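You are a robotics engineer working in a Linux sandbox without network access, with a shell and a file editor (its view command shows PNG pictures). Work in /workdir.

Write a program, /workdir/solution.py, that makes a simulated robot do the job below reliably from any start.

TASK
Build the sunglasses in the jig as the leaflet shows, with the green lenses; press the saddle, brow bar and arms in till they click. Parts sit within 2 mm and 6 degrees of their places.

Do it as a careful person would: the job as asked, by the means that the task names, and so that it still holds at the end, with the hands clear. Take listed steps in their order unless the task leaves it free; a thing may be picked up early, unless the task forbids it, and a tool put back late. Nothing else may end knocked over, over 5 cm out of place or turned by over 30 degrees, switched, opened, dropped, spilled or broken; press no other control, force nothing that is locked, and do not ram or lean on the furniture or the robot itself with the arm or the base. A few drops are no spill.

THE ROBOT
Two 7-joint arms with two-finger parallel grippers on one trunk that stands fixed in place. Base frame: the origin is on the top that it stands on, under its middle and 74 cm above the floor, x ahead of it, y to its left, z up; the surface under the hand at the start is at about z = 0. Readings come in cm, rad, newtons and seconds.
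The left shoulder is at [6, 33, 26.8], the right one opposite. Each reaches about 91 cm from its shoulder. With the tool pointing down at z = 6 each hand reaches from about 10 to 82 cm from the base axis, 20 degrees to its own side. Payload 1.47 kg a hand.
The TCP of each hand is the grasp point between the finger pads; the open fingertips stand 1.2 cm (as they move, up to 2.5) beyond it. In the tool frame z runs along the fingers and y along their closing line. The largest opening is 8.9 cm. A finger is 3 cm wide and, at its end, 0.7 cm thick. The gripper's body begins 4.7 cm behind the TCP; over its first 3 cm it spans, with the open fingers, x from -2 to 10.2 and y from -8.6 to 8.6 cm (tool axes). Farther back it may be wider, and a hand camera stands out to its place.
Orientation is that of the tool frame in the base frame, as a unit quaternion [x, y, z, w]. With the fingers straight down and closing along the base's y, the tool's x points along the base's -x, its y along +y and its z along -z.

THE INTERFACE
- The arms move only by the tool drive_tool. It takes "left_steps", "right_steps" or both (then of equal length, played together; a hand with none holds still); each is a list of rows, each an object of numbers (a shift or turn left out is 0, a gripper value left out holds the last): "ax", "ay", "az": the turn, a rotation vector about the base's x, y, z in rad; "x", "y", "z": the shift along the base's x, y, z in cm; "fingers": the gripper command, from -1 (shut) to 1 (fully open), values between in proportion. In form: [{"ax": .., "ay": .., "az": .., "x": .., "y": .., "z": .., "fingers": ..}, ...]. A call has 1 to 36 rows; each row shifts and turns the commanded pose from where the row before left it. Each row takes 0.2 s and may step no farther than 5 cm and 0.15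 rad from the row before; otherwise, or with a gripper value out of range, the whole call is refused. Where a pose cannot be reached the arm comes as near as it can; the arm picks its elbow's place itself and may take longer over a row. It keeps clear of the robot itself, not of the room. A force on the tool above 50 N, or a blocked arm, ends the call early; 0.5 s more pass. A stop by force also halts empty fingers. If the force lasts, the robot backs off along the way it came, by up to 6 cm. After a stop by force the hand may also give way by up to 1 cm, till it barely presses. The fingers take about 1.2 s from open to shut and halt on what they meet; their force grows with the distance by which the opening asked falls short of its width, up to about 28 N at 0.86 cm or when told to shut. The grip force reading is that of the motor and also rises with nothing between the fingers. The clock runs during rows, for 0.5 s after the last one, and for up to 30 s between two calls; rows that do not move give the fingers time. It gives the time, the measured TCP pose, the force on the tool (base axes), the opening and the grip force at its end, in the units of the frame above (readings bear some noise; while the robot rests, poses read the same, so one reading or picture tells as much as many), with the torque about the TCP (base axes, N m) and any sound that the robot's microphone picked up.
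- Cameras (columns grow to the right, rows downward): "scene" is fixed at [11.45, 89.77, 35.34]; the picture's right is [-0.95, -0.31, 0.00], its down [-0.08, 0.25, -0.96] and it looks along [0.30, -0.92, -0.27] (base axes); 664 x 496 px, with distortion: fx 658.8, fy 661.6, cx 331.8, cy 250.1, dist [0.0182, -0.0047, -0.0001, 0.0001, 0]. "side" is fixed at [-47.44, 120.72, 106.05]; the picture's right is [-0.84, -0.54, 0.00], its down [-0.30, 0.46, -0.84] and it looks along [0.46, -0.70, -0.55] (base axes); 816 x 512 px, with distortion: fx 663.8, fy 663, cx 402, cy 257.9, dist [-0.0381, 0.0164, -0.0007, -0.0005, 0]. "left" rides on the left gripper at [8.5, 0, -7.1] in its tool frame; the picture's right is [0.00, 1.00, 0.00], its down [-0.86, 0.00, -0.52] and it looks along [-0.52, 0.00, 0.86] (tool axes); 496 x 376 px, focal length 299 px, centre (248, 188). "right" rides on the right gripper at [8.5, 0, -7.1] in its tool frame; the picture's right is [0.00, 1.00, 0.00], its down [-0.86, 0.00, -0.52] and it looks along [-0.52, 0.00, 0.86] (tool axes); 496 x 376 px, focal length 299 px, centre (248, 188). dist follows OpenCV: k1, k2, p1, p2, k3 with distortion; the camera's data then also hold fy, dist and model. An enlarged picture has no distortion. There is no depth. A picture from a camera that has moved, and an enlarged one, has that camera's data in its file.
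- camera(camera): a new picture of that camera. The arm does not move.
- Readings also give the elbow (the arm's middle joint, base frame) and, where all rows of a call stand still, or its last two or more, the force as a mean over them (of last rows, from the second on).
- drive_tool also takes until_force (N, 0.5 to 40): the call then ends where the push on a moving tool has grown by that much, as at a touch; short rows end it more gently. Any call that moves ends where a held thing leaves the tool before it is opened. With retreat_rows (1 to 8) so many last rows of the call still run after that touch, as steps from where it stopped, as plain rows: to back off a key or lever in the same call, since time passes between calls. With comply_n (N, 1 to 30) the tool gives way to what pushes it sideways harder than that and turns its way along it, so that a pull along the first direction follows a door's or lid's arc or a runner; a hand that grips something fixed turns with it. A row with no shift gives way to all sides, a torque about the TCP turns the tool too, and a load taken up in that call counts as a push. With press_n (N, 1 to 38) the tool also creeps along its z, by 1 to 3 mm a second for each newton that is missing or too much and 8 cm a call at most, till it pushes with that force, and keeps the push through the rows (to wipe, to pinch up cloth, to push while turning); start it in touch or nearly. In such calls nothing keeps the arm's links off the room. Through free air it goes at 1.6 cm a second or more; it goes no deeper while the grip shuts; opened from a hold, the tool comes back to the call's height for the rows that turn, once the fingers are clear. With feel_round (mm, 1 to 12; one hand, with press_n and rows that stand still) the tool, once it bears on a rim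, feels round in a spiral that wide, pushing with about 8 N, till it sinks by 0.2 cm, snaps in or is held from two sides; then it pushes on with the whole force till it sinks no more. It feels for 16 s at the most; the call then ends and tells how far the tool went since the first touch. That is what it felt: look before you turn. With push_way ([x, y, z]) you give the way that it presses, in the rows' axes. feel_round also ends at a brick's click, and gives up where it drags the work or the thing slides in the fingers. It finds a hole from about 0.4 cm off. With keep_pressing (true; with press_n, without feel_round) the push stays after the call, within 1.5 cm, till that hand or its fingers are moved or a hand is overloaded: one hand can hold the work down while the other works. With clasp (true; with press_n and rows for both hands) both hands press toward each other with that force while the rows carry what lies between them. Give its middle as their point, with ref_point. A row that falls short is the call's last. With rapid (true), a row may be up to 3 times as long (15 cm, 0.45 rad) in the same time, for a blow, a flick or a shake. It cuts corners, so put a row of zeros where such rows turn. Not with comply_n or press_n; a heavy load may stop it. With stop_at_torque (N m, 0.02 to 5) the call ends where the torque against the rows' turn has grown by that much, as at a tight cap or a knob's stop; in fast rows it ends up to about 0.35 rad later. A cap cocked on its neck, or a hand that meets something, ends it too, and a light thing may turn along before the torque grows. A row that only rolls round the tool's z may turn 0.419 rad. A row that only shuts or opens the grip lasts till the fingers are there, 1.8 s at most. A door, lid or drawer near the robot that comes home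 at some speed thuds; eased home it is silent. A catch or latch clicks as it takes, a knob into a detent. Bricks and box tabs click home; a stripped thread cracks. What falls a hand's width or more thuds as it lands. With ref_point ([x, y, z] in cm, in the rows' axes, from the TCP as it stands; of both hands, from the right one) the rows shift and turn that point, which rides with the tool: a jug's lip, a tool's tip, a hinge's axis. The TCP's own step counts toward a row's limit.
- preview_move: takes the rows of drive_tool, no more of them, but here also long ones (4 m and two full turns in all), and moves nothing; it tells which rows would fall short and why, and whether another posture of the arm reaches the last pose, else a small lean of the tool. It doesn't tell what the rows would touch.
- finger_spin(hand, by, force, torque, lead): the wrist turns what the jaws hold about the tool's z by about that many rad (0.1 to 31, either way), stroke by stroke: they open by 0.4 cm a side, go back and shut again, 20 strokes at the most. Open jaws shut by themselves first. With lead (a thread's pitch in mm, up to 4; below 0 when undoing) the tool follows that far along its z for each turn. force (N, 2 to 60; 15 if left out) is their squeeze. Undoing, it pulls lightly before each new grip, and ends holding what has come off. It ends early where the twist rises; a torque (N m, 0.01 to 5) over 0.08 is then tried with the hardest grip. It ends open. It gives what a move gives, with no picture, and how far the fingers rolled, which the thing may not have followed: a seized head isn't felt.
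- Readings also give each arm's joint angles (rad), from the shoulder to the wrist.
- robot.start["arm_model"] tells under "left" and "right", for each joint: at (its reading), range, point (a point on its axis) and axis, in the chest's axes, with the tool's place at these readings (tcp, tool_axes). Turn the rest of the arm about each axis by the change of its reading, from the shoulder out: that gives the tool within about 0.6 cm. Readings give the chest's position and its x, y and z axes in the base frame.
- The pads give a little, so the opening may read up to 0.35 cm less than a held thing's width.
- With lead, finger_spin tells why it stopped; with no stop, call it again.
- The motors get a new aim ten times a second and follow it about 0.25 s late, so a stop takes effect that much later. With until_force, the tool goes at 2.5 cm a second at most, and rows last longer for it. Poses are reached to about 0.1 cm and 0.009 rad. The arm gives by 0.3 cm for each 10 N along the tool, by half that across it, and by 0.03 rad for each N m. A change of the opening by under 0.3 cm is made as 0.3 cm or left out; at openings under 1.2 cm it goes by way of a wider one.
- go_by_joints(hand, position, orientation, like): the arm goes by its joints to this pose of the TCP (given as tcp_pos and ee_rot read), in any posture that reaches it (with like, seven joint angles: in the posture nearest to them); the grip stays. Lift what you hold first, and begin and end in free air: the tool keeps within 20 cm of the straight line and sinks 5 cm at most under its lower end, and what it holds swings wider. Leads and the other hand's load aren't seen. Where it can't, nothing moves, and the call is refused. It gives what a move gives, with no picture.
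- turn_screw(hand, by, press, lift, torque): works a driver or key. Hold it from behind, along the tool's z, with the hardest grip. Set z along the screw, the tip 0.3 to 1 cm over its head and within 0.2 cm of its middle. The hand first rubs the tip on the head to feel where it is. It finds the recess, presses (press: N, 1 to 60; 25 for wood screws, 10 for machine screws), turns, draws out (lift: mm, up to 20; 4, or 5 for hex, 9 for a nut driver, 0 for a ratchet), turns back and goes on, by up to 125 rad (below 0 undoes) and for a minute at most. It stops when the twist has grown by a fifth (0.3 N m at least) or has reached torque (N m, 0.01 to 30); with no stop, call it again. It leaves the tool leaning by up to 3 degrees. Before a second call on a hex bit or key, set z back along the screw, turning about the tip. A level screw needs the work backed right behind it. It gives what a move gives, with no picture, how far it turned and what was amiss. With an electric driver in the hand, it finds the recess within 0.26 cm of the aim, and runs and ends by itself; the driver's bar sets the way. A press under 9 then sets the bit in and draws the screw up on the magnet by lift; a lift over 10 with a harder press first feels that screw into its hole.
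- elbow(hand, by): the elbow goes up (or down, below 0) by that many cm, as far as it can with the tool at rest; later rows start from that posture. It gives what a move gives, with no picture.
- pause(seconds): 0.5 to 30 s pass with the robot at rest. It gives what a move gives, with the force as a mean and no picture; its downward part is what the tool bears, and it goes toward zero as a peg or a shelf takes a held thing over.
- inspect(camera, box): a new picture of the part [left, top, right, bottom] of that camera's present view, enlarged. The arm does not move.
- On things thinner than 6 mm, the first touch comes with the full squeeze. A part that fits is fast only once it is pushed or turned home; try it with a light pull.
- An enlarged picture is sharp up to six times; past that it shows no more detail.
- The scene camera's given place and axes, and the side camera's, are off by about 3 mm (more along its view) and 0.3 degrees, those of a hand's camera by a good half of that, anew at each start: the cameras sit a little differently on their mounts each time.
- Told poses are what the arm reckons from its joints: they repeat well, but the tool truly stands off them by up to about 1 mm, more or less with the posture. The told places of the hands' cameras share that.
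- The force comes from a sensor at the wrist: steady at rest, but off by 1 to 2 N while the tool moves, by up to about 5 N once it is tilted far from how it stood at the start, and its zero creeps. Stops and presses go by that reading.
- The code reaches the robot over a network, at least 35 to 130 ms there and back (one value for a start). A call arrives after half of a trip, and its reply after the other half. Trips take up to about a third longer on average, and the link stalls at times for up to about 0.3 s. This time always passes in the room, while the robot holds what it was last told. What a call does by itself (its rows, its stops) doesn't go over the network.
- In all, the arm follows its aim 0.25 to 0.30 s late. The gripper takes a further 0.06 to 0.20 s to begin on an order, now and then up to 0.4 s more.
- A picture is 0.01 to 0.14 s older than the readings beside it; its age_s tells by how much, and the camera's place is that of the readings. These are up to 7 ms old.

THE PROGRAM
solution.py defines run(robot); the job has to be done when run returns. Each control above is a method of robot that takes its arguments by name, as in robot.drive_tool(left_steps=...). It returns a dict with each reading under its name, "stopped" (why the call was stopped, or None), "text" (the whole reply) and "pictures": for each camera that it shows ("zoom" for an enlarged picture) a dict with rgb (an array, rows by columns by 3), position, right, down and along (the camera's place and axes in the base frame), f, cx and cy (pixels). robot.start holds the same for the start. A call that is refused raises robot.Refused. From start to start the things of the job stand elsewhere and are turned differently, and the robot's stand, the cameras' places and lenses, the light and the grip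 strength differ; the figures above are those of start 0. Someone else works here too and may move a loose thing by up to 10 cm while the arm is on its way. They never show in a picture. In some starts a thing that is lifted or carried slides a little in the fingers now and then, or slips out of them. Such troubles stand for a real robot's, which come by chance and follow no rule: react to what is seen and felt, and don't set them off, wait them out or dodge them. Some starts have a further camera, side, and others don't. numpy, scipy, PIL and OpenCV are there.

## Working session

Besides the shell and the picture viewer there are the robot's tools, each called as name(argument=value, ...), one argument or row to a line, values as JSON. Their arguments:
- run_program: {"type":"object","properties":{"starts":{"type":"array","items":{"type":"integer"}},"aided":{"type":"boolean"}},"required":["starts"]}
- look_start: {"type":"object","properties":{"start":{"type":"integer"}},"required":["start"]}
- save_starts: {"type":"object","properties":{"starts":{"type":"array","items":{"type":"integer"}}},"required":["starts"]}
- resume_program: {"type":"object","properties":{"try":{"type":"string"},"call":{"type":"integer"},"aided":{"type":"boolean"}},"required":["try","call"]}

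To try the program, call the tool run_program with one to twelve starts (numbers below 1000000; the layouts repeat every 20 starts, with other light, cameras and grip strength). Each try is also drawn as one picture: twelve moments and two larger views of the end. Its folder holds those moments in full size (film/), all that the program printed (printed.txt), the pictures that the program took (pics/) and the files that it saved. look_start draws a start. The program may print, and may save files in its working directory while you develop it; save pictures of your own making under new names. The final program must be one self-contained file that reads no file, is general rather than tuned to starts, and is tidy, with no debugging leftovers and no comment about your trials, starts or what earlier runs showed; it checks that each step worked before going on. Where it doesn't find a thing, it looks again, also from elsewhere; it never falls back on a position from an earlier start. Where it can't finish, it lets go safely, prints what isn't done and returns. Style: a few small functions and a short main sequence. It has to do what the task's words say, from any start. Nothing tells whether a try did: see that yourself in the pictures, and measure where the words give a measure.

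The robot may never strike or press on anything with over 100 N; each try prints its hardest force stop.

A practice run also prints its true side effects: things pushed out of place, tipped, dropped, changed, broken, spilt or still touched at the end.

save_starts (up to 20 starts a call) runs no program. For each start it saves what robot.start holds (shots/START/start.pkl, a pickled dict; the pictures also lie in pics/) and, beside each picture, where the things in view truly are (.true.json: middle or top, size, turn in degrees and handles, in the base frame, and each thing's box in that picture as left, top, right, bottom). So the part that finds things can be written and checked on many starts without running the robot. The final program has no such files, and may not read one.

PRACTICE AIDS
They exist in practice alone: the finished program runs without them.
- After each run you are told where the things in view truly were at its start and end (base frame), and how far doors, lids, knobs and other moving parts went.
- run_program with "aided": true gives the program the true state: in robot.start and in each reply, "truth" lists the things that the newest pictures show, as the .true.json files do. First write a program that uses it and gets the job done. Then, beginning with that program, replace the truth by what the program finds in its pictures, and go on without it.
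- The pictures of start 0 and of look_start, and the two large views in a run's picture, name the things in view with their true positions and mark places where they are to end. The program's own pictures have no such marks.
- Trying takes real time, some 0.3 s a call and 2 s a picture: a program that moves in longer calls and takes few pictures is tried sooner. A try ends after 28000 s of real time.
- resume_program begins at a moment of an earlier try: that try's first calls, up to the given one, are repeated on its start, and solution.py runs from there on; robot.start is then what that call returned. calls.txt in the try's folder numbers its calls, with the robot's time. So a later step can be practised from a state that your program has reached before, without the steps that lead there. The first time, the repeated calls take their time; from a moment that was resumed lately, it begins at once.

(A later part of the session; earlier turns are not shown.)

```bash
cd /workdir && wc -l src/*.py && cat build.py hook.py pr.sh three.txt x_press.txt
```

```text
  191 src/a_geometry.py
  103 src/b_parts.py
  172 src/c_fit.py
   70 src/d_arm.py
  127 src/e_hand.py
  207 src/f_route.py
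  116 src/g_find.py
  197 src/h_grasp.py
  176 src/i_look.py
  226 src/j_steps.py
 1585 total
import glob,sys
s=''.join(open(f).read() for f in sorted(glob.glob('/workdir/src/[a-z]_*.py')))
if len(sys.argv)>1:
    s+=open('/workdir/hook.py').read()+''.join(a+'\n' for a in sys.argv[2:])
open('/workdir/solution.py','w').write(s); compile(s,'solution.py','exec'); print(len(s.split('\n')),'lines')


# ================================================================ DEV HOOK
import pickle, time, os, traceback
np.set_printoptions(precision=2, suppress=True, linewidth=200)
_state = dict(n=0, cell=None, t0=time.time(), depth=0, calls=0)
def tw(T):
    v = to_twist(T); return np.r_[v[:3], np.degrees(v[3:])]
def log(*a):
    c = _state['cell']; print('%5.0f/%4.0f #%d' % (c.now['time'], time.time() - _state['t0'], _state['calls']), ' ' * _state['depth'], *a, flush=True)
def draw(view, bodies, blockers=(), k=1.5):
    im = cv2.resize(view.rgb[..., ::-1], None, fx=k, fy=k, interpolation=cv2.INTER_CUBIC)
    for b in bodies:
        s = Sighting(view, b, (*bodies, *blockers), 0.02)
        if not len(s.points): continue
        for uv, n, c in zip(s.uv, s.normal, s.contour):
            t = n[::-1] * [1, -1]; p = (uv + .5) * k - .5
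            cv2.line(im, tuple(np.round((p - 1.5 * t) * 16).astype(int)), tuple(np.round((p + 1.5 * t) * 16).astype(int)), (0, 255, 0) if c else (255, 255, 0), 1, cv2.LINE_AA, 4)
    return im[::-1, ::-1].copy()
class _Robot:
    def __init__(s, r): s.r = r; s.start = r.start; s.Refused = r.Refused
    def __getattr__(s, name):
        def f(**a):
            try: out = getattr(s.r, name)(**a)
            except s.r.Refused as e:
                log('REFUSED', name, str(e)[:60], *([np.array(_state['cell'].now[a['hand'] + '_tcp_pos']), np.array(_state['cell'].now[a['hand'] + '_joint angles']), '->', np.array(a['position']), np.array(a['like'])] if 'like' in a else [])); raise
            _state['calls'] += 1
            if out.get('truth'): _state['truth'] = out['truth']
            if name not in ('camera', 'inspect'):
                extra = [l for l in out['text'].split('\n') if l and not re.match(r'(left|right|chest|time|hardest|stops so)', l)]
                if extra or 'press_n' in a:
                    sd = a.get('hand') or ('left' if 'left_steps' in a else 'right')
                    log('>>', name, {k: v for k, v in a.items() if k in ('press_n', 'until_force', 'feel_round')}, ' | '.join(extra).replace('the commanded pose', 'cp').replace('the force on the tool changed by as much as was asked', 'FORCE')[:170], np.array(out[sd + '_tcp_pos']), np.array(out[sd + '_ft_force']))
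            return out
        return f
def _trace(name, after=None):
    f = globals()[name]
    def g(*a, **k):
        part = next((x for x in a if isinstance(x, Part)), None)
        log(name, part.name if part else ''); _state['depth'] += 1
        try: r = f(*a, **k)
        finally: _state['depth'] -= 1
        if after: after(r, *a, **k)
        return r
    globals()[name] = g
def _gname(part, g): return 'grasp %d w%.2f' % ([x is g for x in part.kind.grasps].index(True), g.width)
_trace('survey', lambda r, c: log(' jig', tw(c.jig.T)[[0, 1, 5]], 'L', tw(c.left_board.T)[[0, 1, 5]], 'R', tw(c.right_board.T)[[0, 1, 5]], 'leaf', tw(c.leaflet.T)[[0, 1, 5]], c.right_wall, c.far_wall))
_trace('calibrate', lambda r, c: log(' mounts', *[tw(h.mount.T) for h in c.hands]))
_trace('stock_take', lambda r, c: log(' green', [round(l.relative[1, 3], 1) for l in c.lenses]))
_trace('plan_pick', lambda r, c, p: log(' ', r[0].side, _gname(p, r[1]), 'open %.2f tilt %.0f' % (r[2], tilt_of(p.T @ r[1].T))))
_trace('plan_hand_over', lambda r, g, p: log(' ', r and (_gname(p, r[0]), r[1][:3, 3], r[1][:3, 2], r[3][:3, 2])))
_trace('close_on', lambda r, h, p, g: log('  width', h.width))
for _n in 'locate hand_over put_down carry insert press let_go'.split(): _trace(_n)
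_best_fit, _recognise, _measure, _go_and_face, _settle, _coverage, _fit_part = best_fit, recognise, measure, go_and_face, Hand.settle, coverage, fit_part
def best_fit(*a):
    r = _best_fit(*a); _state['scores'].append(round(float(r[0]), 2)); return r
def _save(tag, views, bodies, blockers):
    _state['n'] += 1; name = 'd%03d_%s' % (_state['n'], tag)
    cv2.imwrite(name + '.jpg', np.hstack([draw(v, bodies, blockers) for v in views]), [1, 85]); return name
def _keep(cell, part, views, name, **more):
    vs = [dict(png=cv2.imencode('.png', v.rgb)[1], f=v.f, centre=v.centre, told=v.told, mount=v.mount.T, hands=[(round(h.width, 1), h.T) for h in cell.hands] if not hasattr(v, 'hs') else v.hs) for v in views]
    _dump(cell, name + '.pkl', views=vs, part=cell.parts.index(part), truth=_state.get('truth'), **more)
_View_init = View.__init__
def _vi(s, *a):
    _View_init(s, *a); s.hs = [(round(h.width, 1), h.T) for h in _state['cell'].hands]
View.__init__ = _vi
def recognise(cell, part, views, place, guesses, either):
    _state['scores'] = []; _state['views'] = views
    _keep(cell, part, views, 'r%03d' % (_state['n'] + 1), place=place, guesses=guesses, either=either)
    T = _recognise(cell, part, views, place, guesses, either)
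    if not _state.get('measuring') or T is None:
        name = _save(part.name.split()[-1], views, [Body(part.shape, T)] if T is not None else [Body(part.shape, g) for g in guesses[:1]], cell.obstacles(part))
        log('seen', name, _state['scores'], 'NONE' if T is None else (apply(T, part.shape.middle), 'low %.2f' % apply(T, part.shape.points)[:, 2].min(), tw(inv(part.T) @ T) if guesses else ''))
    return T
_fit = fit
def fit(views, bodies, *a, **k):
    r = _fit(views, bodies, *a, **k)
    if _state.get('measuring') and len(bodies) > 1:
        def sup(s):
            gap, weight, _, _ = s.pull(0.03)
            return '%.2f/%d' % ((weight / (1 + (gap / max(0.025 * s.scale, 1)) ** 2))[s.contour].sum() / (s.contour.sum() + 1e-9), s.contour.sum())
        _state['host'] = ' | '.join(' '.join(sup(s) for s in r if s.body is b) for b in bodies[1:])
    return r
def measure(cell, part, first=False, views=None):
    before, jig = part.T, cell.jig.T; _state['measuring'] = True
    try: _measure(cell, part, first, views)
    except Trouble: log('meas failed', _state['scores'], _state.get('host')); raise
    finally: _state['measuring'] = False
    name = _save(part.name.split()[-1], _state['views'], [part, *{cell.jig, part.host}], [p for p in cell.parts if p.done])
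    log('meas', name, _state['scores'], 'moved', tw(inv(before) @ part.T), 'vs seat', tw(inv(part.goal) @ part.T), 'jig', tw(inv(jig) @ cell.jig.T)[[0, 1, 2, 5]], _state.get('host'))
def go_and_face(hand, points, headings, *a, **k):
    r = _go_and_face(hand, points, headings, *a, **k)
    if k.get('sink'): log('observer', hand.side, np.round(headings), r, 'tilt %.0f' % tilt_of(hand.T))
    return r
def _settle2(s, goal, point):
    n = _state['calls']; _settle(s, goal, point); log('settle', _state['calls'] - n, (apply(s.T @ inv(goal), point) - point)[0])
Hand.settle = _settle2
_push = Hand.push
def _push2(s, force, depth, idle):
    T0, trail, drive = s.T, [], s.drive
    def d(*a, **k):
        r = drive(*a, **k); trail.append(np.r_[s.force - idle, s.T[:3, 3] - T0[:3, 3]]); return r
    s.drive = d
    try: _push(s, force, depth, idle)
    finally: del s.drive
    t = np.array(trail); log('push', len(t), 'fz max %.1f last %.1f lat max %.1f' % (t[:, 2].max(), t[-1, 2], np.hypot(t[:, 0], t[:, 1]).max()), 'moved', s.T[:3, 3] - T0[:3, 3])
    if TRAIL and force > 10: print(t)
Hand.push = _push2
def coverage(view, body, blockers):
    r = _coverage(view, body, blockers)
    if isinstance(body, Part): log('coverage %.2f' % r, _save('ready', [view], [body], blockers))
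    return r
def _dump(cell, name, **more):
    idx = {id(x): i for i, x in enumerate(_things(cell))}
    pickle.dump(dict(**more, hands=[(h.T, h.joints, h.width) for h in cell.hands], T=[b.T for b in _things(cell)[:4]] + [cell.leaflet.T], walls=(cell.right_wall, cell.far_wall), mounts=[h.mount.T for h in cell.hands],
                     aims=[h.aim for h in cell.hands], parts=[(idx.get(id(p.base)), p.relative, p.clicked, p.done) for p in cell.parts + cell.spares]), open(name, 'wb'))
def _things(c): return [c.table, c.jig, c.left_board, c.right_board, *c.hands, *c.parts]
def _load(cell, name):
    d = pickle.load(open(name, 'rb'))
    for b, T in zip(_things(cell)[:4], d['T']): b.T = T
    cell.leaflet = Body(LEAFLET, d['T'][4]); cell.right_wall, cell.far_wall = d['walls']
    cell.spares = [Part('spare lens', LENS_KIND, None, None) for _ in range(2)]
    for h, m, a in zip(cell.hands, d['mounts'], d['aims']): h.mount.T = m; h.aim = a
    for p, (b, rel, cl, dn) in zip(cell.parts + cell.spares, d['parts']): p.base, p.relative, p.clicked, p.done = None if b is None else _things(cell)[b], rel, cl, dn
def fit_part(cell, part):
    _dump(cell, 'state%d.pkl' % _state['calls']); log('=====', part.name, 'state', _state['calls'])
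    try: return _fit_part(cell, part)
    except Trouble as e:
        log('!!!!! TROUBLE', e); raise
_Cell, _run = Cell, run
class Cell(_Cell):
    def __init__(s, robot):
        robot = _Robot(robot)
        if 'arm_model' not in robot.start: robot.start = dict(robot.start, arm_model=pickle.load(open('/workdir/shots/0/start.pkl', 'rb'))['arm_model'])
        _Cell.__init__(s, robot); _state['cell'] = s
def run(robot):
    try:
        if robot.start['time'] == 0 or not RESUME: return _run(robot)
        cell = Cell(robot); _load(cell, '/workdir/runs/%s/state%d.pkl' % RESUME[:2]); _state['calls'] = RESUME[1]
        if INSTEAD:
            for h in cell.hands: h.aim = h.T
            return INSTEAD(cell)
        for part in [p for p in cell.parts if not p.done][:RESUME[2]]:
            persist(cell, fit_part, part, tries=TRIES)
            part.rest_on(part.host, part.T if part is cell.front else part.goal); part.done = True
        park_both(cell)
    except Exception:
        traceback.print_exc(file=__import__('sys').stdout)
    finally:
        log('END', [int(p.done) for p in _state['cell'].parts])
RESUME, TRIES, TRAIL, INSTEAD = None, 3, False, None
#!/bin/bash
# pr.sh run [from] [to] : condensed log
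f=$(ls -d runs/$1* | head -1)/printed.txt
sed -n "${2:-1},${3:-9999}p" $f | sed -e 's/; cp now lies on the row.s line, as far along as the tool got//' -e 's/drive_tool //' -e 's/  */ /g' -e 's/\[ /[/g' -e 's/np.float64//g' | grep -vE "^ ?[0-9/ ]+ #[0-9]+ (let_go|close_on|plan_pick|carry|insert|locate) " | cut -c1-${W:-230}
_p=persist
def persist(cell,step,*a,tries=6): return _p(cell,step,*a,tries=min(tries,4))
def _push3(s, force, depth, idle):
    if force < 10: return _push(s, force, depth, idle)
    c = s.cell; P = c.saddle.hull
    go_and_face(s.other, P, [90, 270], 25, 20)
    T0, drive, ims = s.T, s.drive, []
    def d(*a, **k):
        r = drive(*a, **k); print(s.force - idle, s.T[:3, 3] - T0[:3, 3], s.width, c.now[s.side + '_grasp_force'])
        ims.append(s.other.zoom(P + [0, 0, 1], 1).rgb[::-1, ::-1, ::-1]); return r
    s.drive = d
    try: _push(s, force, depth, idle)
    finally: del s.drive
    cv2.imwrite('press.png', np.hstack([ims[k] for k in (2, len(ims) - 4, len(ims) - 2)]))
Hand.push = _push3
RESUME=('040_start155',145,1)
def INSTEAD(c):
    c.saddle.rest_on(c.front, shift(z=0.2) @ c.saddle.goal)
    press(c, c.saddle, c.saddle.kind.presses[0])
    press(c, c.saddle, c.saddle.kind.presses[1])
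```

```bash
cd /workdir && cat src/a_*.py src/b_*.py src/c_*.py
```

```text
import collections
import contextlib
import functools
import itertools
import re

import cv2
import numpy as np
from scipy.spatial.transform import Rotation

SIDES = (1, -1)


# ---------------------------------------------------------------- poses (4 x 4, cm)

def shift(x=0.0, y=0.0, z=0.0):
    T = np.eye(4)
    T[:3, 3] = x, y, z
    return T


def turn(axis, degrees):
    T = np.eye(4)
    T[:3, :3] = Rotation.from_euler(axis, degrees, degrees=True).as_matrix()
    return T


def from_twist(v):
    """The pose (or poses) with that shift and rotation vector."""
    v = np.asarray(v, float)
    T = np.tile(np.eye(4), (*v.shape[:-1], 1, 1))
    T[..., :3, 3], T[..., :3, :3] = v[..., :3], Rotation.from_rotvec(v[..., 3:]).as_matrix()
    return T


def to_twist(T):
    return np.r_[T[:3, 3], Rotation.from_matrix(T[:3, :3]).as_rotvec()]


def inv(T):
    out = np.eye(4)
    out[:3, :3] = T[:3, :3].T
    out[:3, 3] = -T[:3, :3].T @ T[:3, 3]
    return out


def apply(T, points):
    moved = np.asarray(points, float) @ np.swapaxes(T[..., :3, :3], -1, -2)
    return moved + (T[:3, 3] if T.ndim == 2 else T[:, None, :3, 3])


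def grid(*axes):
    return np.stack(np.meshgrid(*axes, indexing="ij"), -1).reshape(-1, len(axes))


def ramp(x, low, high):
    return np.clip((x - low) / (high - low), 0, 1)


def spread(points, count):
    """That many of the points, far apart from each other."""
    chosen, far = [], np.full(len(points), np.inf)
    for _ in range(min(count, len(points))):
        chosen.append(points[far.argmax()])
        far = np.minimum(far, np.linalg.norm(points - chosen[-1], axis=1))
    return np.array(chosen)


def unit(v):
    return v / (np.linalg.norm(v, axis=-1, keepdims=True) + 1e-12)


def cross2(a, b):
    return a[..., 0] * b[..., 1] - a[..., 1] * b[..., 0]


# ---------------------------------------------------------------- solids

class Prism:
    """An outline in the x-z plane, drawn out from y0 to y1, with bevelled edges."""

    def __init__(self, outline, y0, y1, bevel=0.0):
        a = np.array(outline, float)
        self.a = a if cross2(a, np.roll(a, -1, 0)).sum() > 0 else a[::-1]
        self.d = np.roll(self.a, -1, 0) - self.a
        self.y0, self.y1, self.bevel = min(y0, y1), max(y0, y1), bevel
        self.low = np.insert(a.min(0), 1, self.y0)
        self.high = np.insert(a.max(0), 1, self.y1)
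        self.corners = np.r_[np.insert(a, 1, y0, 1), np.insert(a, 1, y1, 1)]

    def covers(self, q):
        """Which of the x-z points lie within the outline."""
        r = q[:, None] - self.a
        spans = (r[..., 1] < 0) != (r[..., 1] < self.d[:, 1])
        return (spans & ((cross2(self.d, r) > 0) == (self.d[:, 1] > 0))).sum(1) % 2 == 1

    def distance(self, p):
        """The points' distances from the surface, below zero within it."""
        q = p[:, ::2]
        r = q[:, None] - self.a
        t = np.clip((r * self.d).sum(2) / (self.d ** 2).sum(1), 0, 1)
        flat = np.linalg.norm(r - t[..., None] * self.d, axis=2).min(1) * np.where(self.covers(q), -1, 1)
        deep = np.maximum(self.y0 - p[:, 1], p[:, 1] - self.y1)
        return np.hypot(np.maximum(flat, 0), np.maximum(deep, 0)) + np.minimum(np.maximum(flat, deep), 0)

    def hides(self, p, eye):
        """Which of the points the prism hides from the eye."""
        ray = eye - p + 1e-9
        t0, t1 = (self.low - p) / ray, (self.high - p) / ray
        enter = np.maximum(np.minimum(t0, t1).max(1), 0)
        leave = np.minimum(np.maximum(t0, t1).min(1), 1)
        hit = enter < leave
        if hit.any():
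            q = (p + (enter[:, None] + 1e-6) * ray)[hit, ::2]
            way = ((leave - enter)[:, None] * ray)[hit, None, ::2]
            r = self.a - q[:, None]
            det = cross2(way, self.d) + 1e-12
            s, t = cross2(r, self.d) / det, cross2(r, way) / det
            hit[hit] = self.covers(q) | ((s > 0) & (s < 1) & (t >= 0) & (t <= 1)).any(1)
        return hit

    def edges(self):
        """Each convex edge: its two ends and the normals of the faces that meet in it."""
        normals = unit(np.c_[self.d[:, 1], 0 * self.d[:, 0], -self.d[:, 0]])
        for i, ((x, z), (dx, dz)) in enumerate(zip(self.a, self.d)):
            for y, side in (self.y0, -1), (self.y1, 1):
                yield (x, y, z), (x + dx, y, z + dz), normals[i], (0, side, 0)
            if cross2(self.d[i - 1], self.d[i]) > 0:
                yield (x, self.y0, z), (x, self.y1, z), normals[i - 1], normals[i]


def box(x0, x1, y0, y1, z0, z1, bevel=0.0):
    return Prism([(x0, z0), (x1, z0), (x1, z1), (x0, z1)], y0, y1, bevel)


def mirrored(half):
    return half + [(-x, z) for x, z in half[::-1] if x]


class Shape:
    """A solid made of prisms, with points along its edges and along the lines drawn on it."""

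    def __init__(self, prisms, spacing, colour=None, lines=()):
        self.prisms, self.colour = prisms, colour
        rows = [(*edge, prism.bevel) for prism in prisms for edge in prism.edges()]
        rows += [(a, b, normal, normal, 0.0) for a, b, normal in lines]
        samples = []
        for a, b, n1, n2, bevel in rows:
            a, way = np.array(a, float), np.subtract(b, a)
            count = max(1, round(np.linalg.norm(way) / spacing))
            samples += [np.r_[a + way * (k + 0.5) / count, unit(way), n1, n2, bevel] for k in range(count)]
        s = np.array(samples)
        p, n1, n2 = s[:, :3], s[:, 6:9], s[:, 9:12]
        drawn = (n1 * n2).sum(1) > 0.99999
        bare = (self.distance(p + 0.02 * n1 - 0.012 * n2) > 0) & (self.distance(p + 0.02 * n2 - 0.012 * n1) > 0)
        s, self.drawn = s[bare | drawn], drawn[bare | drawn]
        self.points, self.tangents, self.n1, self.n2, self.bevel = s[:, :3], s[:, 3:6], s[:, 6:9], s[:, 9:12], s[:, 12]
        self.low, self.high = self.points.min(0), self.points.max(0)
        self.middle = (self.low + self.high) / 2
        self.radius = np.linalg.norm(self.points - self.middle, axis=1).max()
        self.sweep = np.array([np.linalg.norm(np.delete(self.points - self.middle, i, 1), axis=1).max() for i in range(3)])
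        ways = grid(*[(-1, 0, 1)] * 3) / (self.high - self.low)
        self.hull = self.points[np.unique((self.points @ ways.T).argmax(0))]

    def distance(self, p):
        return np.min([prism.distance(p) for prism in self.prisms], axis=0)

    def gap(self, p, limit):
        """The least distance of the points from the solid, up to the limit."""
        for prism in self.prisms:
            near = ((p > prism.low - abs(limit)) & (p < prism.high + abs(limit))).all(1)
            limit = prism.distance(p[near]).min(initial=limit)
        return limit

    def hides(self, p, eye):
        return np.any([prism.hides(p, eye) for prism in self.prisms], axis=0)

    def outline(self, eye):
        """The edge points that face the eye: places, tangents, outward directions, and which are contours."""
        sight = unit(eye - self.points)
        f1, f2 = (sight * self.n1).sum(1), (sight * self.n2).sum(1)
        contour = (f1 > 0) != (f2 > 0)
        sharp = (self.n1 * self.n2).sum(1) < 0.6
        crease = (np.minimum(f1, f2) > 0.15) & (self.drawn | sharp)
        out = unit(np.cross(self.tangents, sight))
        out *= np.sign((out * (self.n1 + self.n2)).sum(1) + 1e-9)[:, None]
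        first = (out * self.n1).sum(1) < (out * self.n2).sum(1)
        inset = np.where(contour[:, None], np.where(first[:, None], self.n1, self.n2), (self.n1 + self.n2) / 2)
        points = self.points - (self.bevel * sharp)[:, None] * inset
        use = (contour | crease) & (np.abs((sight * self.tangents).sum(1)) < 0.95)
        return points[use], self.points[use] + 0.015 * (self.n1 + self.n2)[use], self.tangents[use], out[use], contour[use]


# ---------------------------------------------------------------- the things of the job
# In the jig, a thing's x runs to the robot's right, its y away from the robot and its z up.

def socket(x0, x1, y0, y1, z):
    corners = [(x0, y0, z), (x1, y0, z), (x1, y1, z), (x0, y1, z)]
    return [(corners[i - 1], corners[i], (0, 0, 1)) for i in range(4)]


def jig_shape():
    prisms = [box(-10, 10, -8.48, 8.48, 0.2, 1.3)]
    for s in 1, -1:
        prisms += [box(s * 6.6, s * 8.03, -7, -3.95, 1.3, 4.52), box(s * 7.34, s * 8.03, -7, -3.95, 4.52, 4.84),
                   box(s * 6.6, s * 7.34, -7, -6.39, 4.52, 4.84), box(s * 6.6, s * 7.34, -4.56, -3.95, 4.52, 4.84),
                   box(s * 2.2, s * 4.6, -7, -6.39, 1.3, 2.32), box(s * 2.2, s * 4.6, -5.61, -5, 1.3, 2.32),
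                   box(s * 6.1, s * 7.6, 1.6, 2.4, 1.3, 5.8, 0.03)]
    return Shape(prisms, 0.3)


def board_shape(holders):
    return Shape([box(-12.5, 12.5, -12.5, 12.5, 0, 1.2)] + [box(*sides, 1.2, top) for *sides, top in holders], 0.3)


def front_shape():
    notch = [(0, 3.41), (0.49, 3.41), (0.49, 3.8)]
    opening = [(1.15, 3.8), (1.17, 3.2), (1.26, 2.55), (1.49, 1.91), (1.72, 1.32), (1.92, 1.0), (2.31, 0.79), (2.9, 0.64),
               (3.6, 0.61), (4.41, 0.67), (5.04, 0.93), (5.32, 1.29), (5.52, 1.99), (5.69, 2.7), (5.7, 3.8)]
    groove = [(0.92, 3.8), (0.94, 3.17), (1.04, 2.49), (1.5, 1.2), (1.77, 0.82), (2.23, 0.57), (2.87, 0.41), (3.6, 0.38),
              (4.47, 0.45), (5.18, 0.75), (5.53, 1.19), (5.92, 2.67), (5.93, 3.8)]
    outside = [(7.3, 3.8), (7.3, 2.7), (6.42, 2.7), (6.27, 2.51), (5.87, 1.06), (5.67, 0.67), (5.29, 0.35), (4.6, 0.08),
               (3.6, 0), (2.5, 0.07), (1.84, 0.32), (1.39, 0.65), (1.09, 1.27), (0.66, 2.52), (0.52, 2.7), (0, 2.7)]
    face = mirrored(notch + opening + outside)
    prisms = [Prism(face, -0.345, -0.13, 0.03), Prism(face, 0.13, 0.345, 0.03), Prism(mirrored(notch + groove + outside), -0.13, 0.13)]
    lines = socket(-0.23, 0.23, -0.13, 0.13, 3.41)
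    for s in 1, -1:
        prisms.append(box(s * 6.4, s * 7.3, 0.345, 1.4, 2.72, 3.79, 0.03))
        lines += socket(s * 6.57, s * 7.03, -0.13, 0.13, 3.8) + socket(s * 6.67, s * 7.03, 0.6, 1.15, 3.79)
    return Shape(prisms, 0.15, "orange", lines)


def lens_shape():
    """Its nose side, which is cut away more, lies toward -x."""
    outline = [(-2.32, 3.79), (-2.48, 3.63), (-2.47, 2.95), (-2.34, 2.0), (-1.77, 0.57), (-1.56, 0.37), (-0.91, 0.07), (-0.56, 0),
               (0.69, 0), (1.0, 0.04), (1.79, 0.36), (1.97, 0.58), (2.1, 0.85), (2.43, 2.05), (2.48, 2.35), (2.48, 3.63), (2.32, 3.79)]
    return Shape([Prism(outline, -0.11, 0.11, 0.04)], 0.12, "green")


def saddle_shape():
    body = [(0.45, 0.385), (0.54, -0.5), (1.29, -2.0), (1.2, -2.3), (0.955, -2.235), (0.25, -0.895), (0, -0.79)]
    return Shape([Prism(mirrored(body), 0.39, 0.91, 0.03), box(-0.45, 0.45, -0.34, 0.39, 0, 0.385, 0.03),
                  box(-0.2, 0.2, -0.11, 0.11, -0.44, 0)], 0.08, "orange")


def brow_shape():
    half = [(0, 0.82), (1.6, 1.01), (3.4, 1.16), (4.7, 1.16), (6.2, 1.1), (7.3, 0.99), (7.3, 0)]
    pegs = [box(s * 6.6, s * 7.0, -0.11, 0.11, -0.65, 0) for s in (1, -1)]
    return Shape([Prism(mirrored(half), -0.35, 0.35, 0.03)] + pegs, 0.12, "black")


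def temple_shape():
    """Its own x runs from the peg to the ear piece."""
    side = [(-0.45, 0), (2.48, 0), (4.99, 0.27), (8.9, 0.27), (10.38, -0.17), (12.69, -1.85), (13.25, -1.5), (13.12, -1.29),
            (10.86, 0.31), (9.07, 0.82), (-0.45, 0.97)]
    return Shape([Prism(side, -0.22, 0.22, 0.04), box(-0.25, 0.25, -0.155, 0.155, -0.62, 0)], 0.12, "black")


def finger_reach(width):
    """How far the fingertips stand beyond the TCP at this opening."""
    return np.sqrt(5.47 ** 2 - (width / 2 - 0.935) ** 2) - 3.03


def finger_prisms(width):
    tip, prisms = finger_reach(width), []
    for s in 1, -1:
        for half, end, corner, inner, outer in (1.5, tip - 0.1, 0.3, 0, 0.1), (1.6, tip, 0.35, 0.1, 0.65), (0.85, tip - 0.8, 0.6, 0.65, 1.32):
            rounded = [(half, tip - 3.9), (half, end - corner), (half - 0.3 * corner, end - 0.3 * corner), (half - corner, end)]
            prisms.append(Prism(mirrored(rounded), s * (width / 2 + inner), s * (width / 2 + outer)))
    return prisms


def palm_prisms(width):
    """The hand behind the fingers: knuckles and body, without the camera."""
    root, y = finger_reach(width) - 3.9, width / 2
    knuckles = [box(-1.45, 1.45, s * (y + 0.1), s * (y + 1.8), -5, root) for s in (1, -1)]
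    links = [box(-0.8, 0.8, s * y, s * (5 + 0.8 * y), -10.5, root - 1.6) for s in (1, -1)]
    return knuckles + links + [Prism([(-2.1, -4.7), (2.6, -4.7), (3.8, -15), (-3.8, -15)], -5.3, 5.3), box(-6, -3.5, -1.7, 1.7, -12.5, -8)]


@functools.lru_cache
def hand_shape(width, camera=True):
    bracket = Prism([(3.5, -13), (11, -10.5), (11, -6.3), (7, -6.3), (3.5, -11.5)], -1.8, 1.8)
    return Shape(finger_prisms(width) + palm_prisms(width) + [bracket] * camera, 0.3)


LEAFLET = Shape([Prism([(0, 0), (19.3, 0), (19.3, 26.5)], -21, 21)], 1.0)
CAMERA = shift(8.53, -0.07, -7.07) @ turn("y", -31.23) @ turn("z", 90)
DOWN = turn("y", 180)
JIG, FRONT, LENS, SADDLE, BROW, TEMPLE = jig_shape(), front_shape(), lens_shape(), saddle_shape(), brow_shape(), temple_shape()
LEFT_BOARD = board_shape([(-0.7, 0.7, 8.1, 8.8, 4.1)] + [(s * 3.8, s * 5.2, -0.5, 1.4, 3.0) for s in (1, -1)]
                         + [(s * 2.4, s * 4.45, y, y + 0.6, 2.1) for s in (1, -1) for y in (-8.55, -7.15)])
RIGHT_BOARD = board_shape([(-11.1, -5.3, y - 0.7, y + 0.7, 2.3) for y in (-8.85, -3.05, 2.75, 8.55)]
                          + [(x - 0.85, x + 0.85, y, y + 1, top) for x in (2, 8.2) for y, top in ((-5.4, 4.1), (1.2, 4.2))])


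# ---------------------------------------------------------------- fitting shapes to pictures

class Body:
    """A pose, with the shape that stands there and how far (cm, rad) a fit may take it from the first guess."""

    def __init__(self, shape, T, give=None):
        self.shape, self.T, self.guess = shape, T, T
        self.give = None if give is None else np.array(give, float)


class View:
    """A picture with its camera, corrected by the mount's error and by the arm's own."""

    def __init__(self, picture, mount, hands=()):
        self.rgb, self.f, self.hands = picture["rgb"], picture["f"], hands
        self.centre = np.array([picture["cx"], picture["cy"]]) - 0.5
        self.told = shift(*picture["position"])
        axes = np.array([picture["right"], picture["down"], picture["along"]]).T
        self.told[:3, :3] = Rotation.from_matrix(axes).as_matrix()
        self.mount, self.slop = mount, Body(None, np.eye(4), [0.05] * 3 + [0.002] * 3)
        self.tones = cv2.GaussianBlur(np.sqrt(self.rgb.astype(np.float32) + 8), (0, 0), 0.8)

    @property
    def T(self):
        return self.told @ self.mount.T @ self.slop.T

    def project(self, points):
        q = apply(inv(self.T), points)
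        return q[..., :2] / np.maximum(q[..., 2:], 0.1) * self.f + self.centre

    def inside(self, uv, margin=3):
        return (uv >= margin).all(-1) & (uv < np.array(self.rgb.shape[1::-1]) - margin).all(-1)

    def rays(self, uv):
        return unit(np.c_[(np.atleast_2d(uv) - self.centre) / self.f, np.ones(np.size(uv) // 2)]) @ self.T[:3, :3].T

    def on_level(self, uv, z):
        """Where the pixels' rays come to that height."""
        rays, eye = self.rays(uv), self.T[:3, 3]
        return eye + rays * (z - eye[2]) / np.minimum(rays[:, 2:], -1e-3)

    def scale(self, point):
        """Pixels per cm at the point."""
        return self.f / np.linalg.norm(point - self.T[:3, 3])

    def covered(self, bodies, grow=3):
        """The pixels that the bodies may take up."""
        mask = np.zeros(self.rgb.shape[:2], np.uint8)
        for body in bodies:
            for prism in body.shape.prisms:
                corners = apply(body.T, prism.corners)
                if apply(inv(self.T), corners)[:, 2].min() > 0.5:
                    cv2.fillConvexPoly(mask, cv2.convexHull(self.project(corners).astype(np.int32)), 1)
        return cv2.dilate(mask, np.ones((2 * grow + 1,) * 2, np.uint8)) > 0

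    def fingers(self):
        return self.covered(self.hands, 1)

    def colours(self):
        """For each colour of the job, how well each pixel matches it, from 0 to 1."""
        r, g, b = np.log(cv2.GaussianBlur(self.rgb.astype(np.float32), (0, 0), 1) + 6).transpose(2, 0, 1)
        red, green = r - g, 2 * g - r - b
        dark = ramp(np.maximum(r, g), 4.7, 4.3) * ramp(green, 0.3, 0.18) * ramp(red, 0.35, 0.22) * ramp(red, -0.05, 0.01)
        glossy = ramp(green, 0.15, 0.09) * ramp(r - b, 0.38, 0.28)
        return {"orange": ramp(red - 0.12 * np.maximum(5 - g, 0), 0.26, 0.38),
                "green": ramp(green, 0.36, 0.5) * ramp(red, 0.2, 0.1) * ramp(r, 5.0, 4.7),
                "black": np.maximum(dark, 0.6 * glossy),
                "mat": ramp(green, 0.08, 0.15) * ramp(red, 0.06, 0.0)}

    def lookup(self, image, points):
        """The image's values where the points (two axes of them) show, and 0 outside the picture."""
        uv = self.project(points)
        return sample(image.astype(np.float32), uv) * self.inside(uv, 0)


def sample(image, uv):
    return cv2.remap(image, uv.astype(np.float32), None, cv2.INTER_LINEAR, borderMode=cv2.BORDER_REPLICATE)


def hidden(points, eye, bodies):
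    """Which of the points the bodies hide from the eye."""
    out = np.zeros(len(points), bool)
    for body in bodies:
        out |= body.shape.hides(apply(inv(body.T), points), apply(inv(body.T), eye))
    return out


class Sighting:
    """The visible edge points of a body in a view, with the picture's edge strength across each."""

    def __init__(self, view, body, scene, reach):
        self.view, self.body = view, body
        eye = view.T[:3, 3]
        points, probes, tangents, out, contour = body.shape.outline(apply(inv(body.T), eye))
        seen = view.inside(view.project(apply(body.T, points)))
        if body.shape.colour == "black":
            seen &= view.lookup(view.fingers, apply(body.T, points)[None])[0] == 0
        seen[seen] = ~hidden(apply(body.T, probes[seen]), eye, (*scene, *view.hands))
        self.points, self.contour = points[seen], contour[seen]
        if len(self.points) == 0:
            return
        self.uv = view.project(apply(body.T, self.points))
        along = unit(view.project(apply(body.T, self.points + 0.01 * tangents[seen])) - self.uv)
        self.normal = along[:, ::-1] * [1, -1]
        outward = view.project(apply(body.T, self.points + 0.01 * out[seen])) - self.uv
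        self.normal *= np.sign((self.normal * outward).sum(1) + 1e-12)[:, None]
        self.scale = view.scale(apply(body.T, self.points.mean(0)))
        span = int(2.5 * reach * self.scale) + 5
        self.steps = np.arange(-span, span + 1.0)
        line = self.uv[:, None] + self.steps[:, None] * self.normal[:, None]
        side = min(2.0, 0.03 * self.scale) * along[:, None]
        tones = sum(sample(view.tones, line + k * side) for k in (-1, 0, 1)) / 3
        slope = np.linalg.norm(np.gradient(tones, axis=1), axis=2)
        peak = slope >= 0.7 * cv2.dilate(slope, np.ones((1, 7), np.uint8))
        self.strength = np.where(peak, slope ** 2 / (slope + 0.4), 0) * np.clip(slope / 0.12 - 0.5, 0, 1)
        if body.shape.colour:
            within = sample(view.colours[body.shape.colour], line - max(2.0, 0.05 * self.scale) * self.normal[:, None])
            self.strength *= np.where(self.contour[:, None], 0.2 + 0.8 * within, 1)

    def pull(self, reach):
        """How far (pixels) each point lies from the picture's edge, how much that counts, and its gradient in space."""
        camera = apply(inv(self.view.T) @ self.body.T, self.points)
        now = ((camera[:, :2] / camera[:, 2:] * self.view.f + self.view.centre - self.uv) * self.normal).sum(1)
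        width = max(reach * self.scale, 1.0)
        off = self.steps - now[:, None]
        votes = self.strength * np.exp(-0.5 * (off / width) ** 2)
        total = votes.sum(1) + 1e-9
        weight = total / (total + 0.15) * np.where(self.contour, 1.0, 0.5)
        slope = np.c_[self.normal, -(self.normal * camera[:, :2]).sum(1) / camera[:, 2]] * self.view.f / camera[:, 2:]
        return (votes * off).sum(1) / total, weight, slope, camera


def fit(views, bodies, blockers=(), reaches=(0.2, 0.1, 0.05, 0.025), cameras=()):
    """Move the bodies and camera corrections that have some give till the edges lie on those in the pictures."""
    free = [b for b in (*bodies, *cameras) if b.give is not None]
    column = {id(b): slice(6 * i, 6 * i + 6) for i, b in enumerate(free)}
    for reach in reaches:
        sightings = [Sighting(v, b, (*bodies, *blockers), reach) for v in views for b in bodies]
        sightings = [s for s in sightings if len(s.points)]
        for _ in range(6):
            H = np.diag(np.concatenate([b.give ** -2.0 for b in free]))
            g = -H @ np.concatenate([to_twist(inv(b.guess) @ b.T) for b in free])
            for s in sightings:
                gap, weight, slope, camera = s.pull(reach)
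                local = slope @ (inv(s.view.T) @ s.body.T)[:3, :3]
                J = np.zeros((len(gap), len(g)))
                if id(s.body) in column:
                    J[:, column[id(s.body)]] = np.c_[local, np.cross(s.points, local)]
                for correction in s.view.mount, s.view.slop:
                    if id(correction) in column:
                        J[:, column[id(correction)]] = -np.c_[slope, np.cross(camera, slope)]
                weight = weight / (2.0 + reach * s.scale) ** 2
                H += J.T @ (J * weight[:, None])
                g += J.T @ (gap * weight)
            step = np.linalg.solve(H, g)
            for b in free:
                b.T = b.T @ from_twist(step[column[id(b)]])
    return sightings


def support(sightings, body, combine):
    """The share of the body's contour that lies on edges in the pictures, combined over the views."""
    shares = []
    for s in sightings:
        if s.body is body and s.contour.sum() > 15:
            gap, weight, _, _ = s.pull(0.03)
            shares.append((weight / (1 + (gap / max(0.025 * s.scale, 1)) ** 2))[s.contour].mean())
    return combine(shares) if shares else 0.0
```

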